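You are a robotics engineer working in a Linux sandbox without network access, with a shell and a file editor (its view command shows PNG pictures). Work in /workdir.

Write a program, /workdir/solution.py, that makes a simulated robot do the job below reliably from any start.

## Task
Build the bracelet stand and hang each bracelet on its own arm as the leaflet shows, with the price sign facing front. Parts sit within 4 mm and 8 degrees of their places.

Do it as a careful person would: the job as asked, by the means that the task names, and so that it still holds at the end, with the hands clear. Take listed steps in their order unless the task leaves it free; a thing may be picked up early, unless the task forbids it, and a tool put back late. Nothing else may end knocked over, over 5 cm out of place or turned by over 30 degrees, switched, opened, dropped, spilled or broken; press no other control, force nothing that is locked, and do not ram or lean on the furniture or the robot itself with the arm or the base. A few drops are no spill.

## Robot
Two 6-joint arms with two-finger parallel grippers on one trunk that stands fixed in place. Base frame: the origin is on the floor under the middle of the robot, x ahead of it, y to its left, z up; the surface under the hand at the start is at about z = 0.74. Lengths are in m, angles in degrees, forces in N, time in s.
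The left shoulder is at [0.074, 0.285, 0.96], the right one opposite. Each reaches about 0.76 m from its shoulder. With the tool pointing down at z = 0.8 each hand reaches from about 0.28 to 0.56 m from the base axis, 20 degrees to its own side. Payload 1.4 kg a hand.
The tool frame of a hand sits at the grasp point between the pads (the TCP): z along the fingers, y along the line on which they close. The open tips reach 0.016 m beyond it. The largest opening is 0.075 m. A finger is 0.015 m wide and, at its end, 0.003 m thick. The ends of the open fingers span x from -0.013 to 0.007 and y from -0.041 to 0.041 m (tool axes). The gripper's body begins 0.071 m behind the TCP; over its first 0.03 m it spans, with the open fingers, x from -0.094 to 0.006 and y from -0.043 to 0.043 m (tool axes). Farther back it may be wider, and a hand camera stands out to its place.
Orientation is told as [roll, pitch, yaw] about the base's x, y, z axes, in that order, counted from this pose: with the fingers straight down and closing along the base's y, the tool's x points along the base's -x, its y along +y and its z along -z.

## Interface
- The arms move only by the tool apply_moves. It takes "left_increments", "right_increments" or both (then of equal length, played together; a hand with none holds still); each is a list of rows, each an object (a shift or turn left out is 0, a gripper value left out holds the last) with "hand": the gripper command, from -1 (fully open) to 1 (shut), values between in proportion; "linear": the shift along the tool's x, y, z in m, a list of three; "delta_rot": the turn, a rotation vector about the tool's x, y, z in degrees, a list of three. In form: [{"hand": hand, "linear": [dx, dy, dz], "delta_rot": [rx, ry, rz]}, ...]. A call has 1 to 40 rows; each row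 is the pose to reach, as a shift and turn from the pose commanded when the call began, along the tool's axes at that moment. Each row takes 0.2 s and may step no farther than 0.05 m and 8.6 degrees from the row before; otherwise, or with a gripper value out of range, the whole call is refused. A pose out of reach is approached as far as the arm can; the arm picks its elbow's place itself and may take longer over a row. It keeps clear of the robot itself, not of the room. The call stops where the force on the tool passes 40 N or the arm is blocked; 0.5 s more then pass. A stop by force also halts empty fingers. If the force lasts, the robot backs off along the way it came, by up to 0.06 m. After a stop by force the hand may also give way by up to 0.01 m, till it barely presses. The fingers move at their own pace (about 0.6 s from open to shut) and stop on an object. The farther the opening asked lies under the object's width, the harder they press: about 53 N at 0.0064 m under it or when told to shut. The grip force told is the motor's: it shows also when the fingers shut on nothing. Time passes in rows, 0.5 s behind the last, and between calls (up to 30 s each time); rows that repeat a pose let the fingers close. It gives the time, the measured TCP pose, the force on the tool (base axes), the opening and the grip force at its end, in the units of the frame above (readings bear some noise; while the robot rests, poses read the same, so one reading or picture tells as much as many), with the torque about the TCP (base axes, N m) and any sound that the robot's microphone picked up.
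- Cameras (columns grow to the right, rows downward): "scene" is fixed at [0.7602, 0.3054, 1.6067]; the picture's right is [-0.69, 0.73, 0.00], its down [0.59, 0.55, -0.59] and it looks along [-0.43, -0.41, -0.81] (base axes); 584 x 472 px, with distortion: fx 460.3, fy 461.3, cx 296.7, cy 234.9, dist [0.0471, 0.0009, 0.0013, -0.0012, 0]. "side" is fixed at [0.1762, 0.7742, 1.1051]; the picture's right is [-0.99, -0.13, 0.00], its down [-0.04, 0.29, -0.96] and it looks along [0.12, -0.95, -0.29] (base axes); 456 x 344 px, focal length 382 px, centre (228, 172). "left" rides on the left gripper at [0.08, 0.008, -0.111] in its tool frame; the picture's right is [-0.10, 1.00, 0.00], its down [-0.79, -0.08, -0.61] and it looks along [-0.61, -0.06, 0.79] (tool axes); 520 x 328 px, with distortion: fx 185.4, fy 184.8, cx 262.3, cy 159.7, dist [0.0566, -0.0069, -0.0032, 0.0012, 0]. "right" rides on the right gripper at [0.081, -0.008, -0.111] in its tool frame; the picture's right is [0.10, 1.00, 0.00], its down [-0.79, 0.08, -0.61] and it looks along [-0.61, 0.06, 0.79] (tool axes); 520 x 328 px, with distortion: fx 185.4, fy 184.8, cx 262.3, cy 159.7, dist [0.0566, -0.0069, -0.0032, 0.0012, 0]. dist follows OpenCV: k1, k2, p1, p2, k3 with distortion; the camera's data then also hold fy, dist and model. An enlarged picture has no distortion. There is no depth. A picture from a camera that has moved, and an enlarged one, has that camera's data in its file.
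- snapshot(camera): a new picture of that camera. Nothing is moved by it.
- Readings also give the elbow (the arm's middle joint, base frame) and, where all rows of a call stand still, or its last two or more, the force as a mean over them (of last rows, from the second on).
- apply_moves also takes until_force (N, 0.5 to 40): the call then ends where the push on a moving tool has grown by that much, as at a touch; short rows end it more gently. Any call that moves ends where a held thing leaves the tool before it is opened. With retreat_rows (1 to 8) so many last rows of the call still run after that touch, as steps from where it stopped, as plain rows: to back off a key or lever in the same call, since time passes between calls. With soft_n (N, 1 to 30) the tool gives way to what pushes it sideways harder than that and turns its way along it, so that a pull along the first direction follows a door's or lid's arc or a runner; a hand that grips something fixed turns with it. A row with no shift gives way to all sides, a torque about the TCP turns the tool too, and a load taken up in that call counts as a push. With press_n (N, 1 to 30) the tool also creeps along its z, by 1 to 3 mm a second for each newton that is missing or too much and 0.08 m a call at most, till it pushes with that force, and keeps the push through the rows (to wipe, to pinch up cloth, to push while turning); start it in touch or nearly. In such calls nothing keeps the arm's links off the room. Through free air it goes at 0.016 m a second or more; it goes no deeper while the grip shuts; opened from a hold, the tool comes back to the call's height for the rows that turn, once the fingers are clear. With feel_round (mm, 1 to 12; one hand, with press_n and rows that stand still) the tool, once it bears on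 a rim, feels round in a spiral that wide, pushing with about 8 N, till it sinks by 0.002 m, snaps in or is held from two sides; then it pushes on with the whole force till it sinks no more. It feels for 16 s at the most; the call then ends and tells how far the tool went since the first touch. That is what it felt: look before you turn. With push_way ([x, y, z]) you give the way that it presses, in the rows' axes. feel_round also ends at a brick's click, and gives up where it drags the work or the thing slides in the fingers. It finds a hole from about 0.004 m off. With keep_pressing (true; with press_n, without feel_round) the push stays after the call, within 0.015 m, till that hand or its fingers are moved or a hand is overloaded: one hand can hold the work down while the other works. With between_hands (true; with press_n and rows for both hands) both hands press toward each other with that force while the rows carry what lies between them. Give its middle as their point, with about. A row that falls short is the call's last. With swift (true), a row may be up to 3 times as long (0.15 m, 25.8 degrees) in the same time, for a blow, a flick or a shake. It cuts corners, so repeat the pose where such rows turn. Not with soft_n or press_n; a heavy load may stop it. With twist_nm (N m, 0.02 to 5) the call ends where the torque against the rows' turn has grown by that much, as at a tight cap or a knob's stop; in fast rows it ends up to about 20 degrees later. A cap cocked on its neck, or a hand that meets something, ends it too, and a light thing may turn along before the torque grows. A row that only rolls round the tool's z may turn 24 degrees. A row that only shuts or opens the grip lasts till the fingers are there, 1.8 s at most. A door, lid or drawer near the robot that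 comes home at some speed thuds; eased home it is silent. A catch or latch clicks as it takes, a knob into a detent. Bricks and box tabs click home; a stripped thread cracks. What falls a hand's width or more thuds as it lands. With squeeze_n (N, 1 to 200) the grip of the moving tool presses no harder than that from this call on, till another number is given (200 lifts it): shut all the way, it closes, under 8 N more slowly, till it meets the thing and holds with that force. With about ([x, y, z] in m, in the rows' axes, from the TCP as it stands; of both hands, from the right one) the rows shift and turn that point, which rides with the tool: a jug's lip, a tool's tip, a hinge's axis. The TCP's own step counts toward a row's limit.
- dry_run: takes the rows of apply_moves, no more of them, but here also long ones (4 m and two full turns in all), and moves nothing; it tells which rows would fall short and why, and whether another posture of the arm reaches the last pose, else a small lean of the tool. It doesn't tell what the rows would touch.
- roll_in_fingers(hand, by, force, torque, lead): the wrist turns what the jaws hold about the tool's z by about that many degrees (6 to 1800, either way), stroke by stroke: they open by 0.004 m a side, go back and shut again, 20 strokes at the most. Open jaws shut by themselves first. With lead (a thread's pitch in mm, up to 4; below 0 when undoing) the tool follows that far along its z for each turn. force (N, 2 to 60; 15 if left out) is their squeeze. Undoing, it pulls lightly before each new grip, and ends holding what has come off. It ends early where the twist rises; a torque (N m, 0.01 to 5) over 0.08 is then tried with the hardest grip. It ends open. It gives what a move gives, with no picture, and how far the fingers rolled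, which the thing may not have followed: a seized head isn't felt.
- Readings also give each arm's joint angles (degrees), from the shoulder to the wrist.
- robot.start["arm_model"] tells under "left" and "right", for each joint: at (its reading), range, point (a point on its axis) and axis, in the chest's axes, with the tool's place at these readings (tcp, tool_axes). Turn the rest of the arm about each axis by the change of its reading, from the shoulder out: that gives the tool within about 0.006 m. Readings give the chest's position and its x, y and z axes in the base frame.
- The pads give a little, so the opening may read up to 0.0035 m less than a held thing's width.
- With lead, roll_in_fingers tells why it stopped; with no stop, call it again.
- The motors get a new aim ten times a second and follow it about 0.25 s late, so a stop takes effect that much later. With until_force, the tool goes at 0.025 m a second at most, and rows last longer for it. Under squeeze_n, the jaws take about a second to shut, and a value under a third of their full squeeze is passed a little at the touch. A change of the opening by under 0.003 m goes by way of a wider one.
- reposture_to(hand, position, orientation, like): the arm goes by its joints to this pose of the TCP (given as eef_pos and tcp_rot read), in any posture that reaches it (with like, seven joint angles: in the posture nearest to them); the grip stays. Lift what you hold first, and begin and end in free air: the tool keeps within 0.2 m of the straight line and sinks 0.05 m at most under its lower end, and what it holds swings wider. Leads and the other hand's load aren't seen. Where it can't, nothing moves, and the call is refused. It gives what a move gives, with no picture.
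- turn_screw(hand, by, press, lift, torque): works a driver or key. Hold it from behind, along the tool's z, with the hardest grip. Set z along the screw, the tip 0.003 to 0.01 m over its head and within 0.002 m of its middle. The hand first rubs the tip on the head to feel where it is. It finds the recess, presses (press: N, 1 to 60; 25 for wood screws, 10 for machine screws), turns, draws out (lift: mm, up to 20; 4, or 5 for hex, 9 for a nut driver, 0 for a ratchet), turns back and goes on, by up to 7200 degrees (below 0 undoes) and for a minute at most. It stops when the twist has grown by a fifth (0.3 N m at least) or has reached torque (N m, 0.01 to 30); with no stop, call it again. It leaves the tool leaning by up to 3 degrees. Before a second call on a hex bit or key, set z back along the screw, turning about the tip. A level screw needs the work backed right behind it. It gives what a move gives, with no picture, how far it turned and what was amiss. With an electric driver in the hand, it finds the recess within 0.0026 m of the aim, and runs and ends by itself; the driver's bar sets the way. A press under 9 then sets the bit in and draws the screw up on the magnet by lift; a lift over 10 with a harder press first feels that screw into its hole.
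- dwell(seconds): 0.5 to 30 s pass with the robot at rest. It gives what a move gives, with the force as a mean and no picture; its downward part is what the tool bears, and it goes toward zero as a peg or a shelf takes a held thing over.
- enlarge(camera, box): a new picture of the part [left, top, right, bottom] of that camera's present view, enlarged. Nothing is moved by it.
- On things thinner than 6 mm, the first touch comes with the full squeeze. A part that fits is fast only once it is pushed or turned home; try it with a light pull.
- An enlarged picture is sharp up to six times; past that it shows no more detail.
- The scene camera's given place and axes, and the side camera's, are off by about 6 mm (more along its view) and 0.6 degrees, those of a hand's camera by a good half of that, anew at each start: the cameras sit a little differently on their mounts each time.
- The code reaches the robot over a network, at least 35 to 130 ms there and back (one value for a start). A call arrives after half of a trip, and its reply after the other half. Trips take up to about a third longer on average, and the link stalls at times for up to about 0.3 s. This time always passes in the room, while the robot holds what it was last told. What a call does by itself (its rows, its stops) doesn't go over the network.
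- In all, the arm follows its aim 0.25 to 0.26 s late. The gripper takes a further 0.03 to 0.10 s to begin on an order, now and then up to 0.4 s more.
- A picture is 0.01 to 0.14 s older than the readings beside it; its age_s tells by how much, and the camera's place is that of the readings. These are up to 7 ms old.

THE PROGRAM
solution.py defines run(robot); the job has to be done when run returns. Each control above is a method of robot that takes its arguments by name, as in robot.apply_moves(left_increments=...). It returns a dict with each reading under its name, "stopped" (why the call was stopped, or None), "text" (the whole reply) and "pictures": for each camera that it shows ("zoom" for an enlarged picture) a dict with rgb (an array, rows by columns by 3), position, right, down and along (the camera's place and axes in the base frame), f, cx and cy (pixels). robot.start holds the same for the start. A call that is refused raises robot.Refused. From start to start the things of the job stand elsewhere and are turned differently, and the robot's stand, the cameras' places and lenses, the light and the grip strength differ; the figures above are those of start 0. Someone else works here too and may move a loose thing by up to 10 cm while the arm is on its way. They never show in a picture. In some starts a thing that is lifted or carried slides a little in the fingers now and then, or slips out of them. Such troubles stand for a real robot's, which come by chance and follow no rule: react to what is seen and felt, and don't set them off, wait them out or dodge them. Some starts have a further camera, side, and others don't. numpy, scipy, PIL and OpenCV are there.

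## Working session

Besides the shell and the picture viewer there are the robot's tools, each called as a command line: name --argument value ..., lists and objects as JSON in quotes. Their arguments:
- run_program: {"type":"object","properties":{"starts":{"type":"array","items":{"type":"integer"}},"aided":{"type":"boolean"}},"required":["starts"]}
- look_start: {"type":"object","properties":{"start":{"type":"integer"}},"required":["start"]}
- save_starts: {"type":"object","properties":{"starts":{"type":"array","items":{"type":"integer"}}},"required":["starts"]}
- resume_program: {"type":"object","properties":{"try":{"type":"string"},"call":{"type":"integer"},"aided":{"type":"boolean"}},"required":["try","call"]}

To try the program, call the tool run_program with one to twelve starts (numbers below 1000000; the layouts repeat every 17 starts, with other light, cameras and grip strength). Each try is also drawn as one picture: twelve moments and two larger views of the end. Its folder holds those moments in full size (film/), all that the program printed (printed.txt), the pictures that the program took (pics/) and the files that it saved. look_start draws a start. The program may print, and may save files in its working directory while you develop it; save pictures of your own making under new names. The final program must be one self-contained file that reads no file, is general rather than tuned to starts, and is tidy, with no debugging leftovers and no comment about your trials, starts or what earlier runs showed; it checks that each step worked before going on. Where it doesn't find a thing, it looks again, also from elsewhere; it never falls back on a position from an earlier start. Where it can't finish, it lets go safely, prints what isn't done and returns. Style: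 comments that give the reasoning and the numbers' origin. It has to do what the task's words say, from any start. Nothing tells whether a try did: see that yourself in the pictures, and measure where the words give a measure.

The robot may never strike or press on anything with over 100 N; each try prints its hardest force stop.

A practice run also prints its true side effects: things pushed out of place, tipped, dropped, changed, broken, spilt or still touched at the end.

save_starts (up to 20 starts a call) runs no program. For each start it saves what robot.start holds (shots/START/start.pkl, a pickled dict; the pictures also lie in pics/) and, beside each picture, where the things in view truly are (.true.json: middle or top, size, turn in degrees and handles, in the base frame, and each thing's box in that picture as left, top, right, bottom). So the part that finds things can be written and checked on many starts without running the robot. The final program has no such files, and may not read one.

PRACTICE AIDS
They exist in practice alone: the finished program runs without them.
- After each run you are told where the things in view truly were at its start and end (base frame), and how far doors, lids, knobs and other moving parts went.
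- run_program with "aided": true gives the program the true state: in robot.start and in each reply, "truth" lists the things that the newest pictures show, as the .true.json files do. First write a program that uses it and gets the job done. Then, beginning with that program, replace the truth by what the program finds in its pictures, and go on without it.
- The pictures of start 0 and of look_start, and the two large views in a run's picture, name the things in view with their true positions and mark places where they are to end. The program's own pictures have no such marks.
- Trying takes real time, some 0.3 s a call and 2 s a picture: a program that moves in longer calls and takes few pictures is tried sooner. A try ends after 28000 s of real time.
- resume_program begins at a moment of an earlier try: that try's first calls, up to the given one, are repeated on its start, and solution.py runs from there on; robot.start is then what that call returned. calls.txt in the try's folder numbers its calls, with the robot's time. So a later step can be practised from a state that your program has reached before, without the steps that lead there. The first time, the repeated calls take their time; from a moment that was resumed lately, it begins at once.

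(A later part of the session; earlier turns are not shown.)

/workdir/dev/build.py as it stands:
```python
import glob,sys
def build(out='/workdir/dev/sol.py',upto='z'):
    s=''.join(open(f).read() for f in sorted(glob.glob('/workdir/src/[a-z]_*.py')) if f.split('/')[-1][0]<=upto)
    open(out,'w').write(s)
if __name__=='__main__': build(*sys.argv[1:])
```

```bash
cd /workdir; wc -l src/*; ls runs | tail -14; cat dev/mk.sh; cat dev/exp3.py; grep -v '^TRUTH' runs/038_start105/log.txt | tail -120 | cut -c1-200
```

```text
   227 src/a_geometry.py
   334 src/b_shapes.py
   499 src/c_world.py
   178 src/d_finding.py
   289 src/e_moving.py
   153 src/f_looking.py
   244 src/g_planning.py
   359 src/h_skills.py
   286 src/i_job.py
  2569 total
037_start90
037_start94
038_start100
038_start101
038_start102
038_start103
038_start104
038_start105
038_start106
038_start107
038_start108
038_start109
038_start110
038_start113
#!/bin/bash
# usage: mk.sh exp   -> solution.py = src + harness + exp
cd /workdir; python dev/build.py; cat dev/sol.py dev/harness.py dev/$1.py > solution.py; python -m py_compile solution.py
_deliver=Job.deliver
def deliver(self,part,goal):
    checkpoint(self); c=DEV['calls']; _deliver(self,part,goal)
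    print('DONE',part.kind,DEV['calls']-c,to_twist(inv(goal.seat)@part.local)*MM); DEV['sum'].append(f"{part.kind.split()[0]}:{DEV['calls']-c}")
Job.deliver=deliver
_recover=Job.recover
def recover(self,trouble,failures):
    DEV['sum'].append(f"[c{DEV['calls']} p{DEV['pics']} {trouble}]"); print('RECOVER',DEV['calls'],trouble); checkpoint(self,str(trouble),getattr(trouble,'body',None),failures); _recover(self,trouble,failures)
Job.recover=recover
_call2=World.call
def call2(self,control,**a):
    if DEV['calls']>DEV.get('cap',1200) or time.time()-DEV['t0']>3600: raise RuntimeError('cap')
    return _call2(self,control,**a)
World.call=call2
def verdict(robot):
    r=robot.snapshot(camera='scene')
    if 'truth' not in r: return ''
    T=r['truth']; T=T['things'] if isinstance(T,dict) else T; json.dump(T,open('truth.json','w'))
    b=next(t for t in T if t['name']=='stand base'); B=at(*b['centre'][:2],TABLE)@rz(b['yaw']); out=[]; n=0
    Z={'short post':(.793,.836),'medium post':(.820,.891),'tall post':(.848,.946)}
    want=[(k,0,POSTS[k][1],Z[k][0],90) for k in POSTS]+[(' bar',0,POSTS[k][1],Z[k][1],180) for k in POSTS]+[('cone',*CONE_HOLE,.790,1),('sign',*SIGN_SLOT,.781,360)]
    want+=[(c+' stone',x,POSTS[k][1],Z[k][1]-.012,180) for c,(k,x) in BRACELETS.items()]
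    for k,x,y,z,per in want:
        c=[(apply(inv(B),[t['centre']])[0]-[x,y,z-TABLE],t) for t in T if k in t['name']]
        if not c: out.append(k+' unseen'); continue
        e,t=min(c,key=lambda c:norm(c[0])); a=(t['yaw']-b['yaw']+per/2)%per-per/2
        if 'stone' in k: out.append('%s %.0f/%.0f'%(k[:3],norm(e)*1e3,a)+'!'*int(norm(e)>.004 or abs(a)>8))
        elif norm(e)>.003 or abs(a)>5: out.append(f'BAD {k} {e*1e3} {a:.0f}')
    return 'truth: '+' '.join(out)
_run=run
def run(robot):
    DEV['robot']=robot; sys.stdout=Tee(); DEV['sum']=[]; DEV['t0']=time.time()
    try: _run(robot)
    except Exception as e:
        import traceback; say('cap' if str(e)=='cap' else traceback.format_exc()[-700:])
    try: say(verdict(robot))
    except Exception as e: say('no verdict',repr(e))
    say(' '.join(DEV['sum']),'| calls',DEV['calls'],'cpu %.0f'%time.process_time(),'real %.0f'%(time.time()-DEV['t0']))
  slide c369 miss [1.6 1.5 1.3] 0.7 deg Fz -0 w 29.8 kg 0.82
   wiggled [-1.5  0.2 18.3]
  slide c370 miss [1.7 1.6 1.3] 0.5 deg Fz -1 w 29.8 kg 0.82
   wiggled [-0.9 -0.4 18.3]
  slide c371 miss [1.9 1.4 1.2] 0.4 deg Fz -0 w 29.8 kg 0.82
   wiggled [-0.5 -0.5 18.2]
  slide c372 miss [1.4 1.8 1.1] 0.5 deg Fz -0 w 29.8 kg 0.82
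   wiggled [-0.8 -1.3 18.1]
  slide c373 miss [1.  2.4 1.4] 0.3 deg Fz 0 w 29.8 kg 0.82
   wiggled [-1.2 -1.4 18.4]
  slide c374 miss [0.3 2.8 1.2] 0.4 deg Fz -2 w 29.8 kg 0.82
   wiggled [-1.1 -1.8 18.1]
  slide c375 miss [-0.4 -1.1 -1.1] 0.2 deg Fz -2 w 29.8 kg 0.82
  p103 c376 right f191 bar True 0.99/0.97/172 moved 0.4/0.2 +4/4
Trying again: the bar does not enter its joint
RECOVER 376 the bar does not enter its joint
checkpoint 376 t 1004.6
  slide c377 miss [0.2 0.4 0.2] 0.1 deg Fz -1 w 29.8 kg 0.82
  >> 391 dry_run ['every row is in reach']
   seek bar 0.00 [ 179.7 -477.8 1039.1] True
go_and_see c394 t1057 cpu50 left bar
  p104 c397 left f191  
   seek bar 0.94 [ 182.4 -480.2 1047.5] False
set_down c397 t1070 cpu51 right
Trying again: no place to set the bar down
RECOVER 397 no place to set the bar down
checkpoint 397 t 1069.7
  >> 405 dry_run ['every row is in reach']
  >> 408 dry_run ['every row is in reach']
  >> 411 dry_run ['every row is in reach']
  >> 414 dry_run ['every row is in reach']
   seek bar 0.50 [ 208.7 -510.1 1027.3] False
go_and_see c417 t1121 cpu54 left bar
  p105 c420 left f191  
   seek bar 0.41 [ 235.4 -542.7 1022.8] False
go_and_see c420 t1134 cpu56 left bar
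  p106 c422 left f191  
   seek bar 0.37 [ 235.4 -542.7 1022.9] False
go_and_see c422 t1140 cpu59 left bar
  p107 c424 left f191  
   seek bar 0.28 [ 235.4 -542.7 1022.9] False
go_and_see c424 t1146 cpu62 left bar
  p108 c426 left f191  
   seek bar 0.37 [ 248.2 -556.9 1018.4] False
checkpoint 426 t 1153.7
take_over c426 t1154 cpu66 left cost 1.3 at [-23.5   0.   29.1] bar
  p109 c431 right f353 bar False 0.00/0.00/0 moved 0.0/0.0 
  p110 c432 scene f1816 bar False 0.00/0.00/0 moved 0.0/0.0 
go_and_see c432 t1179 cpu68 left bar
  p111 c434 left f191  +0/1
  p112 c435 left f280 bar False 0.00/0.00/0 moved 0.0/0.0 
Trying again: the bar is not in its place
RECOVER 436 the bar is not in its place
checkpoint 436 t 1195.7
   seek bar 0.00 [ 248.2 -558.7 1016.6] True
go_and_see c450 t1240 cpu71 left bar
  p113 c453 left f191  
   seek bar 0.42 [ 249.9 -560.3 1069.1] False
go_and_see c453 t1253 cpu73 left bar
  p114 c455 left f191  
   seek bar 0.35 [ 249.9 -560.3 1069.1] False
go_and_see c455 t1259 cpu75 left bar
  p115 c457 left f191  
   seek bar 0.39 [ 249.9 -560.3 1069.1] False
go_and_see c457 t1264 cpu78 left bar
  p116 c459 left f191  
   seek bar 0.37 [ 250.2 -560.7 1068. ] False
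checkpoint 459 t 1270.9
take_over c459 t1271 cpu81 left cost 1.4 at [-31.2   0.   22.5] bar
  p117 c463 right f276 bar False 0.00/0.00/0 moved 0.0/0.0 +1/1
go_and_see c463 t1293 cpu82 left bar
  p118 c465 left f191  +0/2
  p119 c466 left f250 bar False 0.00/0.00/0 moved 0.0/0.0 +0/1
Trying again: the bar is not in its place
RECOVER 467 the bar is not in its place
checkpoint 467 t 1309.8
  >> 476 dry_run ['every row is in reach']
   seek bar 0.00 [ 251.3 -559.6 1066.4] True
go_and_see c479 t1348 cpu84 left bar
  p120 c482 left f191  
   seek bar 0.46 [ 243.9 -550.   963.6] False
go_and_see c482 t1360 cpu86 left bar
  p121 c484 left f191  
   seek bar 0.46 [ 242.4 -548.   932. ] False
go_and_see c484 t1366 cpu89 left bar
  p122 c486 left f191  
   seek bar 0.50 [ 248.5 -553.8  937. ] False
go_and_see c486 t1373 cpu92 left bar
  p123 c488 left f191  
   seek bar 0.50 [ 250.7 -556.1  939.2] False
set_down c488 t1382 cpu95 right
Trying again: no place to set the bar down
RECOVER 488 no place to set the bar down
checkpoint 488 t 1381.8
   seek bar 0.00 [ 250.7 -556.1  939.2] True
go_and_see c500 t1422 cpu97 left bar
  p124 c503 left f191  
   seek bar 0.61 [ 171.7 -461.5  941.2] False
go_and_see c503 t1435 cpu99 left bar
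  p125 c506 left f191  
   seek bar 0.57 [ 122.8 -404.2 1033.6] False
go_and_see c506 t1447 cpu102 left bar
  p126 c508 left f191  
   seek bar 0.64 [ 122.4 -404.6 1033.8] False
go_and_see c508 t1455 cpu105 left bar
  p127 c510 left f191  
   seek bar 0.65 [ 122.6 -405.2 1030.1] False
checkpoint 510 t 1463.2
take_over c510 t1463 cpu107 left cost 1.4 at [-39.8   0.   18.7] bar
  p128 c515 scene f1576 bar False 0.00/0.00/0 moved 0.0/0.0 
go_and_see c515 t1490 cpu108 left bar
  p129 c518 left f191  +0/1
  p130 c519 left f232 bar False 0.00/0.00/0 moved 0.0/0.0 
Trying again: the bar is not in its place
set_down c521 t1511 cpu109 right
set_down c521 t1511 cpu109 right
set_down c521 t1511 cpu109 right
Not in place: bar, cone, sign, pink bracelet, blue bracelet, black bracelet, green bracelet, orange bracelet, red bracelet
truth: BAD  bar [-0.2 76.1 55. ] 0 BAD cone [ 83.4 370.9 -14. ] 0 BAD sign [236.9 177.4  -2. ] -1 pin 318/15! blu 364/9! bla 190/9! gre 273/15! ora 270/15! red 340/9!
tall:33 medium:30 short:36 bar:34 bar:34 [c217 p73 left arm: stopped in row 25 (left hand): the held thing left the tool; the commanded pose is now the measured one] [c295 p87 the bar does not enter i
```

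```bash
cd /workdir; cat src/i_job.py
```

```text
# -------------------------------------------------------------------------------------------- the job

# Views that between them cover the table, for the left hand: x, y, z, yaw, tilt. They differ widely in
# posture, which lets the filter tell the joints' errors from the things' places.
SURVEY = [(0.30, 0.40, 1.02, 10, 8), (0.40, 0.30, 1.03, 0, 20), (0.30, 0.30, 1.01, -90, 0),
          (0.30, 0.08, 1.0, -90, 0), (0.30, 0.12, 1.02, -25, 8), (0.27, 0.25, 1.01, -40, -3)]


# Large and tall things are sought first; what they account for is no evidence for the rest.
THINGS = ["base", "rack", "tall post", "medium post", *FIXTURES, "bar 1", "bar 2", "bar 3", *BRACELETS, "sign",
          "short post", "cone"]


class Job:
    def __init__(self, robot):
        self.world = World(robot)
        self.hands = self.world.arms
        self.things = {name: Body(self.world, name.rstrip(" 123")) for name in THINGS}
        self.slots = {self.things[colour]: Body(self.world, "slot") for colour in BRACELETS}
        # The parts that have been handled, with the goals where they may be found.
        self.handled, self.touch_ups, self.inspected = {}, Counter(), set()
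        self.known, self.surveyed, self.roomy, self.home = {}, False, False, None

    def prepare(self):
        """Ties each hand's camera to its fingers and clears the view."""
        world = self.world
        for hand in self.hands:
            x, y, _ = hand.pose[:3, 3]
            hand.drive(hand.between(hand.angles, hand.reach(tool(x - 0.02, y, 1.02, 0, 6)), 0.02)[1:], grip=FULL_OPEN)
            view = picture(world, hand.name, cube(hand.pose, (0.01, 0.05, 0.018)))
            match = Match(view, [Fingertip(hand, 1), Fingertip(hand, -1)], 6, 0.8)
            if match.score > 0.55:
                match.commit()
            world.remove(view)
            hand.park()

    def keep_view(self, hand, points=None):
        view = picture(self.world, hand.name, points)
        view.attach(None)
        return view

    def survey(self):
        """Pictures of the whole table from the free hands, each time from somewhat different places."""
        views = []
        for hand in self.hands:
            hand.park()
        for hand in (hand for hand in self.hands if not hand.held):
            hand.grip(0.004)
            for x, y, z, yaw, tilt in SURVEY + self.surveyed * RANDOM.normal(0, [0.01, 0.02, 0, 8, 3], (len(SURVEY), 5)):
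                # A view that the stand is in the way of is raised.
                poses = tool(x, y * hand.side, z + np.array([0, 0.03, 0.06]), yaw * hand.side, tilt)
                q = inverse(hand.side, poses)
                for pose in poses[(headroom(q) > 0) & (hand.room(np.nan_to_num(q), hand.obstacles()) > 0.025)][:1]:
                    with suppress(Trouble):
                        hand.travel(pose)
                        views.append(self.keep_view(hand))
            hand.park()
        return views

    def stands(self, body, views):
        """Whether nothing in the views speaks against where a body is thought to be."""
        if body.lost:
            return False
        # A post that bears a bar is hard to see, but cannot have moved without it.
        if body.kind in FIXTURES or body.parent in self.hands or body.kind in POSTS and body.bears:
            return True
        before = self.world.snapshot()
        if confirm(body, views, unseen=1) > 0.7:
            return True
        self.world.restore(before)
        return False

    def guesses(self, body, views, trust):
        """Where a body may be; its present place gets a bonus of trust."""
        evidence, goal = Evidence(views, WORK_AREA, body), self.handled.get(body)
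        if body.parent in self.hands:
            n = 300
            slid = at(RANDOM.normal(0, 0.015, n), 0, RANDOM.normal(0, 0.015, n)) @ ry(RANDOM.normal(0, 30, n))
            guesses = [(evidence.score(body.shape, body.parent.pose @ T), T, in_hand(T, [0.004, 0.001, 0.004], [2, 6, 2]),
                        body.parent) for T in slid @ body.local]
            guesses = sorted(guesses, key=lambda g: -g[0])[:8]
        else:
            guesses = guesses_for(body, evidence, self.surveyed)
            for guess in goal.guesses()[::-1] if goal else ():
                guesses.insert(0, (evidence.score(body.shape, goal.parent.pose @ guess[0]) + 0.2, *guess))
        if not body.lost:
            guesses.insert(0, (evidence.score(body.shape, body.pose) + trust, body.local, body.give / 4, body.parent))
        return guesses

    def seek(self, body, views, trust):
        """Puts a body where the views make it likeliest; tells whether they bear that out well."""
        before, give = self.known[body]
        support = best_guess(body, views, self.guesses(body, views, trust), *((12, 10) if body.kind == "base" else (4, 3)))
        stayed = gap(before, body.pose)[0] < 0.008 and not body.lost
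        if stayed:
            body.give = give
        T = body.pose
        if body in self.slots and abs(T[2, 3] - TABLE - body.shape.rests[0, 2, 3]) < 0.005:
            # A bracelet that stands upright is in a slot of a holder.
            self.slots[body].local = at(T[0, 3], T[1, 3], TABLE) @ rz(np.degrees(np.arctan2(-T[0, 1], T[1, 1])))
        print("   seek", body.kind, "%.2f" % support, body.pose[:3, 3] * 1e3, stayed)
        found = support > (0.55 if stayed or body.kind in FIXTURES else 0.73)
        if found and not self.surveyed and body.kind not in FIXTURES:
            self.world.ground.append(T[:2, 3])
        return found

    def look_closer(self, body, views, trust):
        """Takes a hand to the likeliest places of a body in turn, till one is borne out."""
        visited = []
        while len(visited) < 4 and len(views) < 30:
            poses = [pose if parent is None else parent.pose @ pose for _, pose, _, parent in self.guesses(body, views, 0)]
            poses = [body.pose] * (not body.lost) + poses
            poses = [pose for pose in poses if all(gap(pose, place)[0] > 0.05 for place in visited)] + poses
            if not poses:
                return
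            visited.append(poses[0])
            spots = apply(poses[0], [p for _, p in body.shape.spots])
            for hand in sorted((h for h in self.hands if not h.held), key=lambda h: -h.side * spots[0, 1]):
                hand.other.park()
                if go_and_see(hand, spots, body, across=poses[0][:3, [0, 2]] * (body.kind == "sign"), floor=TABLE + 0.1):
                    views.append(self.keep_view(hand))
                    fit(views[-1], [], neighbours(self.world, spots.mean(0), body))
                    if self.seek(body, views, trust):
                        return
                    break

    def take_stock(self, suspect=None):
        """Finds all things, or those again that are no longer where they were."""
        world, doubtful = self.world, []
        for view in list(world.views):
            world.remove(view)
        views = self.survey()
        self.known = {body: (body.pose, body.give) for body in self.things.values()}
        for name, body in self.things.items():
            if bar_through(body):
                # A hand may have brushed it, which only a close look tells.
                self.inspected.add(body)
                doubtful.append((body, views, 0))
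            elif body is suspect or not self.stands(body, views):
                # Small things have look-alikes in the clutter, so it takes more to believe that they have moved.
                trust = 0.4 if body is not suspect and body.shape.draw else 0.1
                found = self.seek(body, views, trust)
                if not found and name in FIXTURES:
                    # In a wrong place it would hide the things that really are there.
                    body.forget()
                elif not found:
                    doubtful.append((body, views, trust))
            if name == "medium post" and not self.surveyed:
                # The large things, now known, tie the fixed camera to the hands.
                views.append(picture(world, "scene"))
                match = Match(views[-1], [b for b in world.bodies if not b.lost] or [body], 8)
                if match.score > 0.6:
                    match.commit()
        for doubt in doubtful:
            self.look_closer(*doubt)
        for view in views:
            world.remove(view)
        self.surveyed = True

    def steps(self):
        """The leaflet's steps as (part, goal); within a step the place farthest from the robot comes first."""
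        things, base = self.things, self.things["base"]
        posts = sorted(POSTS, key=lambda name: -(base.pose @ at(y=POSTS[name][1]))[0, 3])
        # The bars are alike. The farthest suits the farthest post, as the hand must lean for both.
        bars = sorted((things[f"bar {k}"] for k in "123"), key=lambda bar: (bar.parent not in self.hands, -bar.pose[0, 3]))
        mounted = {bar.parent.kind: bar for bar in bars if isinstance(bar.parent, Body)}
        loose = [bar for bar in bars if bar not in mounted.values()]
        bars = {name: mounted.get(name) or loose.pop(0) for name in posts}
        rings = sorted(BRACELETS, key=lambda c: (BRACELETS[c][0] != "tall post", posts.index(BRACELETS[c][0])))
        return ([(things[name], Joint(base, at(0, POSTS[name][1], BASE_TOP - TENON), TENON, 0.0015)) for name in posts]
                + [(bars[name], Joint(things[name], at(z=POSTS[name][0] - TENON + BAR_HALF), TENON, 0.0015, at(z=-BAR_HALF)))
                   for name in posts]
                + [(things["cone"], Joint(base, at(*CONE_HOLE, BASE_TOP - 0.012), 0.012, 0.001)),
                   (things["sign"], Joint(base, at(*SIGN_SLOT, BASE_TOP - SIGN_DEPTH), SIGN_DEPTH, 0.0005))]
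                # A bracelet swings when it is let go, so only a later look can tell that it hangs askew.
                + [(things[c], Peg(bars[BRACELETS[c][0]], BRACELETS[c][1], things[c] in self.inspected)) for c in rings])

    def undone(self):
        """The steps still to be done. Setting a bracelet right may upset others, so it comes last and twice at most."""
        steps = [(part, goal, bar_through(part) is goal.parent) for part, goal in self.steps() if not goal.holds(part)]
        return ([(part, goal) for part, goal, hangs in steps if not hangs]
                + [(part, goal) for part, goal, hangs in steps if hangs and self.touch_ups[part] < 2])

    def hardship(self, shift):
        """What placing the cone and the sign, at the very front, would cost were the stand shifted so."""
        world, base = self.world, self.things["base"]
        before, total = world.snapshot(), 0
        base.local = at(*shift) @ base.local
        for part, goal in self.undone():
            if part.kind in ("cone", "sign"):
                site, grasps, obstacles = goal.site(part), part.shape.grasps(3000), scenery(part)
                total += min((h.cost for hand in self.hands for h in best_holds(hand, [site], *grasps, obstacles)), default=20)
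            goal.take(part)
        world.restore(before)
        return total

    def make_room(self):
        """Shifts the stand where it stands too near the robot or too far; it must stay within 5 cm."""
        base, now = self.things["base"], self.hardship([0, 0, 0])
        self.home = base.pose if self.home is None else self.home
        print("   hardship", now)
        if now > 7:
            rim = apply(base.pose, line(at(y=-0.13), at(y=0.13), 0.02)[:, None, :3, 3] + [(x, 0, 0.013) for x in (-0.1, 0, 0.1)])
            others = [(b.shape, b.pose) for b in self.world.bodies if b.root is not base]
            shifts = apply(rz(around(90)), [(0.04, 0, 0)])[:, 0] + (self.home - base.pose)[:3, 3]
            shifts = [shift for shift in shifts if clearance(rim + shift, 0, others).min() > 0.003]
            costs = [self.hardship(shift) for shift in shifts]
            print("   hardship", shifts, costs)
            if costs and min(costs) < now - 3:
                drag(self.things["medium post"], shifts[np.argmin(costs)])
        self.roomy = True

    def deliver(self, part, goal):
        if part.lost or goal.parent.lost:
            raise Missing(part if part.lost else goal.parent, "has not been found")
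        self.touch_ups[part] += bool(bar_through(part))
        self.inspected.discard(part)
        for hand in self.hands:
            if hand.held not in (None, part):
                set_down(hand)
        for _ in range(6):
            holds = plan(part, goal)
            if part.parent not in self.hands:
                pick(holds[0], part)
                self.handled[part] = goal
            elif len(holds) > 1:
                take_over(holds[1], part)
            else:
                return (plug if isinstance(goal, Joint) else hang)(holds[0], part, goal)
        raise Trouble(f"the {part.kind} finds no hold that suits its place")

    def recover(self, trouble, failures):
        """Brings the hands and the knowledge of the scene back into order."""
        for hand in self.hands:
            back_off(hand)
        if isinstance(trouble, Missing):
            self.take_stock(trouble.body)
        elif failures > 1 or any(part.lost for part in self.handled):
            self.take_stock(next((part for part, _ in self.undone()), None))
        # A hold that has failed three times is given up for a new one.
        for hand in self.hands:
            if hand.held and failures % 3 == 0:
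                set_down(hand)

    def work(self):
        """Goes through the steps till a last survey finds them all done, or till eight tries in a row fail."""
        trouble, failures = None, 0
        for _ in range(50):
            try:
                if trouble:
                    self.recover(trouble, failures)
                if not self.surveyed:
                    self.prepare()
                if not (self.surveyed and self.undone()):
                    self.take_stock()
                if not self.undone():
                    return
                if not self.roomy and self.undone()[0][0].kind not in POSTS:
                    self.make_room()
                self.deliver(*self.undone()[0])
                trouble, failures = None, 0
            # A fit or a plan that breaks down in its numbers is a failed try like any other.
            except (Trouble, ArithmeticError, LookupError, ValueError) as error:
                print("Trying again:", error)
                trouble, failures = error, failures + 1
                if failures == 8:
                    return

    def leave(self):
        """Puts down what is still held and takes the hands clear, with three tries for each."""
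        for hand in self.hands * 3:
            with suppress(Trouble):
                back_off(hand)
                if hand.held:
                    set_down(hand)
                hand.park()


def run(robot):
    job = Job(robot)
    job.work()
    job.leave()
    undone = [part.kind + " bracelet" * (part.kind in BRACELETS) for part, goal in job.steps() if not goal.holds(part)]
    print("Not in place: " + ", ".join(undone) if undone else "The stand is built and the bracelets hang on it.")
```

```bash
cd /workdir; cat src/h_skills.py
```

```text
# ------------------------------------------------------------------------------------- handling a part

def make_sure(hand, body, face_on=False):
    """Sees a body where it is thought to be, with another camera or from elsewhere if need be."""
    world, spots = hand.world, apply(body.pose, [p for _, p in body.shape.spots])
    face_on |= body.kind in BRACELETS and body.parent in world.arms
    names = [name for name in (hand.name, "scene", hand.other.name) if share_seen(world, name, spots, body) > 0.3]
    best, verdicts = [name for name in names if not (face_on and edge_on(world.cameras[name], body))], []
    for name in best or names * bool(hand.other.held):
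        verdicts.append(look(world, name, [body], hull_of(body, 0.025))[body])
        if verdicts[-1]:
            return
    # With both hands at the part there is no looking from elsewhere; it is enough that no view speaks against it.
    if hand.other.held is body and False not in verdicts:
        return
    if not hand.other.held and go_and_see(hand.other, spots, body, across=body.pose[:3, [0, 2]] * face_on):
        look(world, hand.other.name, [], spots, enlarged=False)
        seen = look(world, hand.other.name, [body], hull_of(body, 0.025))[body]
        hand.other.park()
        if seen:
            return
    raise Missing(body)


def look_round(hand, centre, *bodies):
    """Ties the hand to all that stands about a place, and makes sure of the bodies named."""
    for body, seen in look(hand.world, hand.name, bodies, centre[None], enlarged=False).items():
        if seen is False:
            make_sure(hand, body)


def check_hold(hand):
    """Finds out how the part sits in the fingers, where it may have slid or turned."""
    part = hand.held
    if not hand.grips():
        raise Missing(part, "has slipped out of the fingers")
    # It slides mostly downward, which the hand's own camera may not notice.
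    down = np.r_[hand.pose[2, :3] * [0.003, 0, 0.003] @ part.local[:3, :3], 0, 0, 0]
    part.loosen(in_hand(part.local, [0.001, 0.0001, 0.001], [0.2, 1, 0.2]) + np.outer(down, down))
    make_sure(hand, part)


def close_on(hold, part):
    """Brings a hand to a part that stands somewhere or is held by the other hand, and shuts it there.

    Gives the part's pose in the hand.
    """
    hand, world = hold.hand, part.world

    def aim(back):
        return part.pose @ hold.grasp @ at(z=-back)

    hand.travel(aim(BACK), hold.width + 2 * PLAY, short=0.06)
    look_round(hand, part.pose[:3, 3], part)
    hand.travel(aim(BACK))
    for back in (BACK / 2, 0):
        make_sure(hand, part)
        hand.slide(aim(back))
    # The pads set three of the six freedoms right as they shut.
    local = inv(hold.grasp @ from_twist(to_twist(inv(aim(0)) @ hand.pose) * [1, 0, 1, 0, 1, 0]))
    hand.grip(0)
    hand.width = hold.width
    if not (hand.grips() and hold.width - 0.005 < hand.opening < hold.width + 0.004):
        hand.grip(hold.width + 2 * PLAY)
        hand.withdraw(hand.pose @ at(z=-BACK))
        raise Missing(part, "is not between the fingers")
    return local


def grasp(hold, part):
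    local = close_on(hold, part)
    part.put(local, in_hand(local, [0.001, 0.0004, 0.001], [1, 2, 1]), hold.hand)
    part.give = in_hand(local, [0.012, 0.001, 0.012], [1.5, 10, 1.5]) + spread(0, [0, 8 * (part.kind in BRACELETS), 0])
    hold.hand.load(part)


def let_go(hand):
    hand.load(None)
    hand.grip(hand.width + 2 * PLAY)
    hand.withdraw(hand.pose @ at(z=-BACK))


def back_off(hand):
    """Leaves a tight place the way that is safe there: a part is lifted, other things are let go of."""
    part = hand.held
    if part and not hand.grips():
        part.forget()
        part.fallen = True
        hand.load(None)
    elif part and bar_through(part):
        part.attach(bar_through(part))
        hand.load(None)
    if not hand.held and hand.grips() and hand.grip_force > 10:
        hand.grip(hand.opening + 2 * PLAY)
    if hand.room(hand.angles[None], hand.obstacles())[0] < 0.004 and not (hand.held and part.kind in BRACELETS):
        with suppress(Trouble):
            hand.withdraw(at(z=0.03) @ hand.pose if hand.held else hand.pose @ at(z=-0.03))


def comes_along(hand, bearer, seat):
    """Whether the thing that the held part stood in has been lifted with it."""
    world = hand.world
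    view, before = picture(world, hand.name), world.snapshot()
    bearer.loosen(spread([0.003, 0.003, 0.015], 2))
    match = Match(view, [bearer], 12)
    risen = (view.pose @ match.moved(0) @ seat - bearer.pose @ seat)[2, 3]
    world.restore(before)
    world.remove(view)
    print("   along %.2f %.1f" % (match.score, risen * 1e3))
    return match.score > 0.6 and risen > 0.014


def pick(hold, part):
    hand, bearer, seat, way = hold.hand, part.parent, part.local, origin(part).way
    hand.other.park()
    grasp(hold, part)
    start = hand.pose
    hand.slide(*[at(*shift) @ start for shift in way], step=0.003)
    # A tenon can wedge in its hole.
    if bearer is not None and part.kind in POSTS and comes_along(hand, bearer, seat):
        hand.slide(start, step=0.002)
        part.put(seat, spread(0.0005, 1), bearer)
        let_go(hand)
        raise Missing(bearer, "was lifted with the " + part.kind)
    check_hold(hand)


def take_over(hold, part):
    giver = hold.hand.other
    hold.hand.park()
    giver.travel(hold.poses[0] @ inv(part.local))
    check_hold(giver)
    grasp(hold, part)
    let_go(giver)
    check_hold(hold.hand)


def shaken(hand, parent):
    """Any touch may have nudged the stand, bent the arm or turned the part between the pads."""
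    hand.held.loosen(in_hand(hand.held.local, [0.0007, 0.0001, 0.0007], [0.1, 0.5, 0.1]))
    parent.root.loosen(resting(parent.root.pose, 0.001, 0.3, 0.01))
    hand.loosen(0.3)


def watch(hand, parent, spot, half, within):
    """Looks at the held part and its parent about a spot, till their gap there is known within so much."""
    world, part, witnesses = hand.world, hand.held, []

    def look_with(name):
        before = part.local
        if share_seen(world, name, cube(spot, half / 2), part, parent) > 0.3:
            if look(world, name, [part, parent], cube(spot, half), shifted=name != hand.name)[part]:
                witnesses.append(world.cameras[name])
            # What the hand's own camera told is void if the part turns out to sit otherwise.
            if gap(before, part.local)[0] > 0.003 and name != hand.name:
                look_with(hand.name)

    def unseen():
        """Seen by its edge alone, the sign can seem far surer of its place than it is."""
        return part.kind == "sign" and all(edge_on(camera, part) for camera in witnesses)

    def doubt():
        A = adjoint(inv(at(*spot[:3, 3])) @ part.pose)[:3]
        values, vectors = np.linalg.eigh(A @ world.doubt(part, parent) @ A.T * np.outer([1, 1, 0.5], [1, 1, 0.5]))
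        return np.sqrt(values[-1]), vectors[:, -1:]

    if not hand.grips() or False in look(world, hand.name, [part, parent], cube(spot, half), shifted=False).values():
        check_hold(hand)
        look_round(hand, spot[:3, 3], parent)
        look_with(hand.name)
    for name in (hand.other.name, "scene"):
        if doubt()[0] > within * 0.7 or unseen():
            look_with(name)
    for _ in range(2):
        across = part.pose[:3, [0, 2]] if unseen() else doubt()[1]
        if (doubt()[0] > within or unseen()) and go_and_see(hand.other, cube(spot, half / 2), part, parent, across=across):
            look_round(hand.other, spot[:3, 3])
            look_with(hand.other.name)
    print("   doubt %.2f" % (doubt()[0] * 1e3))


def plug(hold, part, joint):
    """Sets the held part into its joint, sees it home and lets go."""
    hand, parent, depth = hold.hand, joint.parent, joint.depth
    turn = inv(hold.poses[-1]) @ joint.pose()
    part.reframe(turn)
    # A bar that has fallen may have landed on any side, and its socket does not show from above.
    unsure = part.kind == "bar" and part.fallen
    # A degree's turn moves the ends of the sign by all of its slot's play.
    half, askew = (0.04, 0.4) if part.kind == "sign" else (0.02, 1.0)

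    def aim(height, shift=(0, 0), yaw=0):
        return joint.pose(height) @ at(*shift) @ rz(yaw) @ inv(part.local)

    def tip():
        return (part.local @ joint.tip)[:3, 3]

    def offset():
        return apply(inv(joint.pose() @ joint.tip) @ hand.pose, [tip()])[0]

    def poised(shift, askew):
        return hand.poised(aim(depth - joint.lead_in, shift), tip(), HOVER + joint.lead_in, askew)

    def wiggle(target, goal):
        """Circles about a target under a light, growing push, till the part is down to a goal height.

        The circling keeps the joints from sticking, so that the hole can lead the part. The arm skids off
        what it presses on, so each round is shifted by what the last one missed.
        """
        middle = target
        for count in range(7):
            if offset()[2] > goal:
                height = min(offset()[2], depth) - 0.001
                circle = [aim(height, middle + 0.0014 * rz(a)[:2, 0], 2 * askew * rz(a)[1, 0]) for a in range(45, 720, 60)]
                hand.slide(*circle, aim(height, middle), press=0.6 + 0.3 * count, point=joint.mouth[:3, 3])
                middle = np.clip(middle + 0.7 * (target - offset()[:2]), -0.006, 0.006)
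                print("   wiggled", offset() * 1e3)
        return offset()[2] <= goal

    def enter(shift):
        shaken(hand, parent)
        for _ in range(2):
            watch(hand, parent, joint.mouth @ at(z=HOVER / 2), half, 0.0005)
            print("   offset", offset() * 1e3)
            if hand.line_up(lambda: poised(shift, askew), askew) < 0.5:
                break
        hand.lower(tip(), offset()[2] - depth + 0.005)
        print("   lowered", offset() * 1e3)
        return wiggle(shift, depth - 0.0035)

    def sink():
        for _ in range(2):
            for newtons in (0, 4, 8):
                if offset()[2] > 0.001:
                    hand.slide(aim(-0.002, offset()[:2] / 2), step=0.002, press=newtons, point=joint.mouth[:3, 3])
                    print("   pushed", newtons, offset() * 1e3)
            shaken(hand, parent)
            watch(hand, parent, joint.mouth, half, 0.001)
            print("   offset", offset() * 1e3)
            if offset()[2] < 0.0025:
                return True
            wiggle(offset()[:2] / 2, offset()[2] - 0.002)
        return False

    hand.other.park()
    hand.travel(aim(depth + HOVER + 0.004), short=0.05)
    check_hold(hand)
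    look_round(hand, joint.mouth[:3, 3], parent, part)
    # The soft wrist lets a blocked part skid away from it but not toward it, so the aim is a little short.
    strut = apply(inv(joint.mouth), [links(hand.side, hand.reach(aim(depth)))[4][:3, 3]])[0]
    short = joint.lead_in / 3 * np.clip(5 * strut[:2] / max(strut[2], 0.01), -1, 1)
    hand.travel(at(z=0.002) @ forward(hand.side, poised(short, 0)))
    for attempt in range(2 if unsure else 6):
        # Should the sight be a little off, later tries scatter round the aim.
        if enter(short + RANDOM.normal(0, 0.0002 * attempt, 2)) and sink():
            break
        hand.slide(aim(depth + 0.003, offset()[:2]), aim(depth + HOVER), step=0.002)
        part.loosen(in_hand(part.local, [0.002, 0.0003, 0.002], [0.3, 2, 0.3]))
        check_hold(hand)
    else:
        if unsure:
            part.reframe(inv(turn) @ rx(90))
        raise Trouble(f"the {part.kind} does not enter its joint")
    joint.take(part)
    let_go(hand)
    make_sure(hand, part, face_on=part.kind == "sign")


def hang(hold, part, peg):
    """Threads the held bracelet onto its bar, unless it is on already, and lets go."""
    hand, bar = hold.hand, peg.parent
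    local, way = inv(bar.pose) @ hold.poses[-1], peg.site(part).way

    def aim(shift):
        return at(*shift) @ bar.pose @ local @ inv(part.local)

    def miss():
        """How far the ring is from where it is to be let go, in the bar's axes."""
        return (inv(bar.pose) @ part.pose - local)[:3, 3]

    print("   twist %.0f lean %.0f" % (np.degrees(np.arctan(local[1, 1] / local[0, 1])), np.degrees(np.arcsin(local[2, 1]))))
    if not bar_through(part):
        hand.other.park()
        hand.travel(aim(way[-1]), short=0.05)
        check_hold(hand)
        look_round(hand, bar.pose[:3, 3], bar, part)
        hand.travel(aim(way[-1]))
        look_round(hand, bar.pose[:3, 3], bar, part)
        check_hold(hand)
        shaken(hand, bar)
        watch(hand, bar, bar.pose @ at(np.sign(local[0, 3]) * 0.09), 0.05, 0.0012)
    hand.slide(*[aim(shift) for shift in way[::-1]])
    shaken(hand, bar)
    watch(hand, bar, part.pose, 0.055, 0.0015)
    print("   threaded", miss() * 1e3)
    if norm(miss() - way[0]) > 0.013:
        hand.withdraw(at(*way[-1] - way[0]) @ hand.pose)
        raise Missing(part, "bracelet has not slipped onto its bar")
    for count in range(5):
        if not count or abs(miss()[0]) > 0.0007:
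            hand.slide(aim([0, 0, 0]), step=0.002)
            print("   placed", miss() * 1e3)
    part.reframe(min(part.shape.turns, key=lambda T: gap(peg.seat, local @ T)[1]))
    peg.take(part)
    let_go(hand)
    look_round(hand, bar.pose[:3, 3], bar)
    make_sure(hand, part)


def set_down(hand):
    """Puts the held part on a free patch of the table."""
    part, world = hand.held, hand.world
    obstacles, balls, n = hand.obstacles(), part.shape.balls, 1500
    spots = RANDOM.dirichlet(np.full(len(world.ground), 0.05), n) @ world.ground + RANDOM.normal(0, 0.01, (n, 2))
    # A bar lies as well on any of its sides.
    rests = chain(part.shape.rests, rx(around(90)) if part.kind == "bar" else EYE)
    poses = chain(at(*spots.T, TABLE + 0.002) @ rz(uniform(-180, 180, n)), rests)
    room = clearance(apply(poses, balls[:, :3]), balls[:, 3], obstacles, 0, 0.05)
    # It must lie safely, so the freer it is and the lower its middle, the better.
    costs = 100 * (apply(poses, [part.shape.middle])[:, 0, 2] - TABLE - room)
    free, turns = room > 0.008, part.shape.turns[::len(part.shape.turns) // 8 + 1]
    site = Site(chain(poses[free], turns), [(0, 0, 0.03)], np.repeat(costs[free], len(turns)))
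    holds = best_holds(hand, [site], inv(part.local)[None], np.array([hand.width]), np.zeros(1), obstacles, 1.5)
    if not holds:
        raise Trouble(f"no place to set the {part.kind} down")
    pose = holds[0].poses[0]
    hand.travel(at(z=0.03) @ pose @ inv(part.local))
    look_round(hand, pose[:3, 3])
    hand.slide(pose @ inv(part.local))
    part.put(at(z=-0.002) @ pose, resting(pose, 0.005, 6))
    let_go(hand)


def drag(post, shift):
    """Shifts the stand over the table by a post that stands in it."""
    world, base, obstacles = post.world, post.parent, scenery(post)
    grasps, widths, costs = post.shape.grasps(3000)
    # Held low, the post levers least in its hole.
    costs += 30 * (apply(post.pose, grasps[:, :3, 3])[:, 2] - TABLE)
    holds = [h for hand in world.arms for h in best_holds(hand, [Site(post.pose, [shift])], grasps, widths, costs, obstacles)[:1]]
    if not holds:
        raise Trouble("no grasp to shift the stand by")
    hold = min(holds, key=lambda h: h.cost)
    hand, way = hold.hand, shift / norm(shift)
    hand.other.park()
    close_on(hold, post)
    start, before = hand.pose, base.pose
    # The soft arm would trail by 5 mm for each newton of the stand's friction, so it is told to pull as well.
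    with suppress(Trouble):
        for newtons in range(4, 13):
            if (hand.pose - start)[:3, 3] @ way < norm(shift) - 0.005:
                hand.slide(at(*shift) @ start, step=0.002, press=newtons, point=start[:3, 3], way=way)
    turn = hand.pose @ inv(start)
    moved = at(*hand.pose[:2, 3]) @ rz(np.degrees(np.arctan2(turn[1, 0], turn[0, 0]))) @ at(*-start[:2, 3]) @ before
    base.put(moved, resting(moved, 0.005, 4))
    let_go(hand)
    look_round(hand, post.pose[:3, 3], base, post)
```

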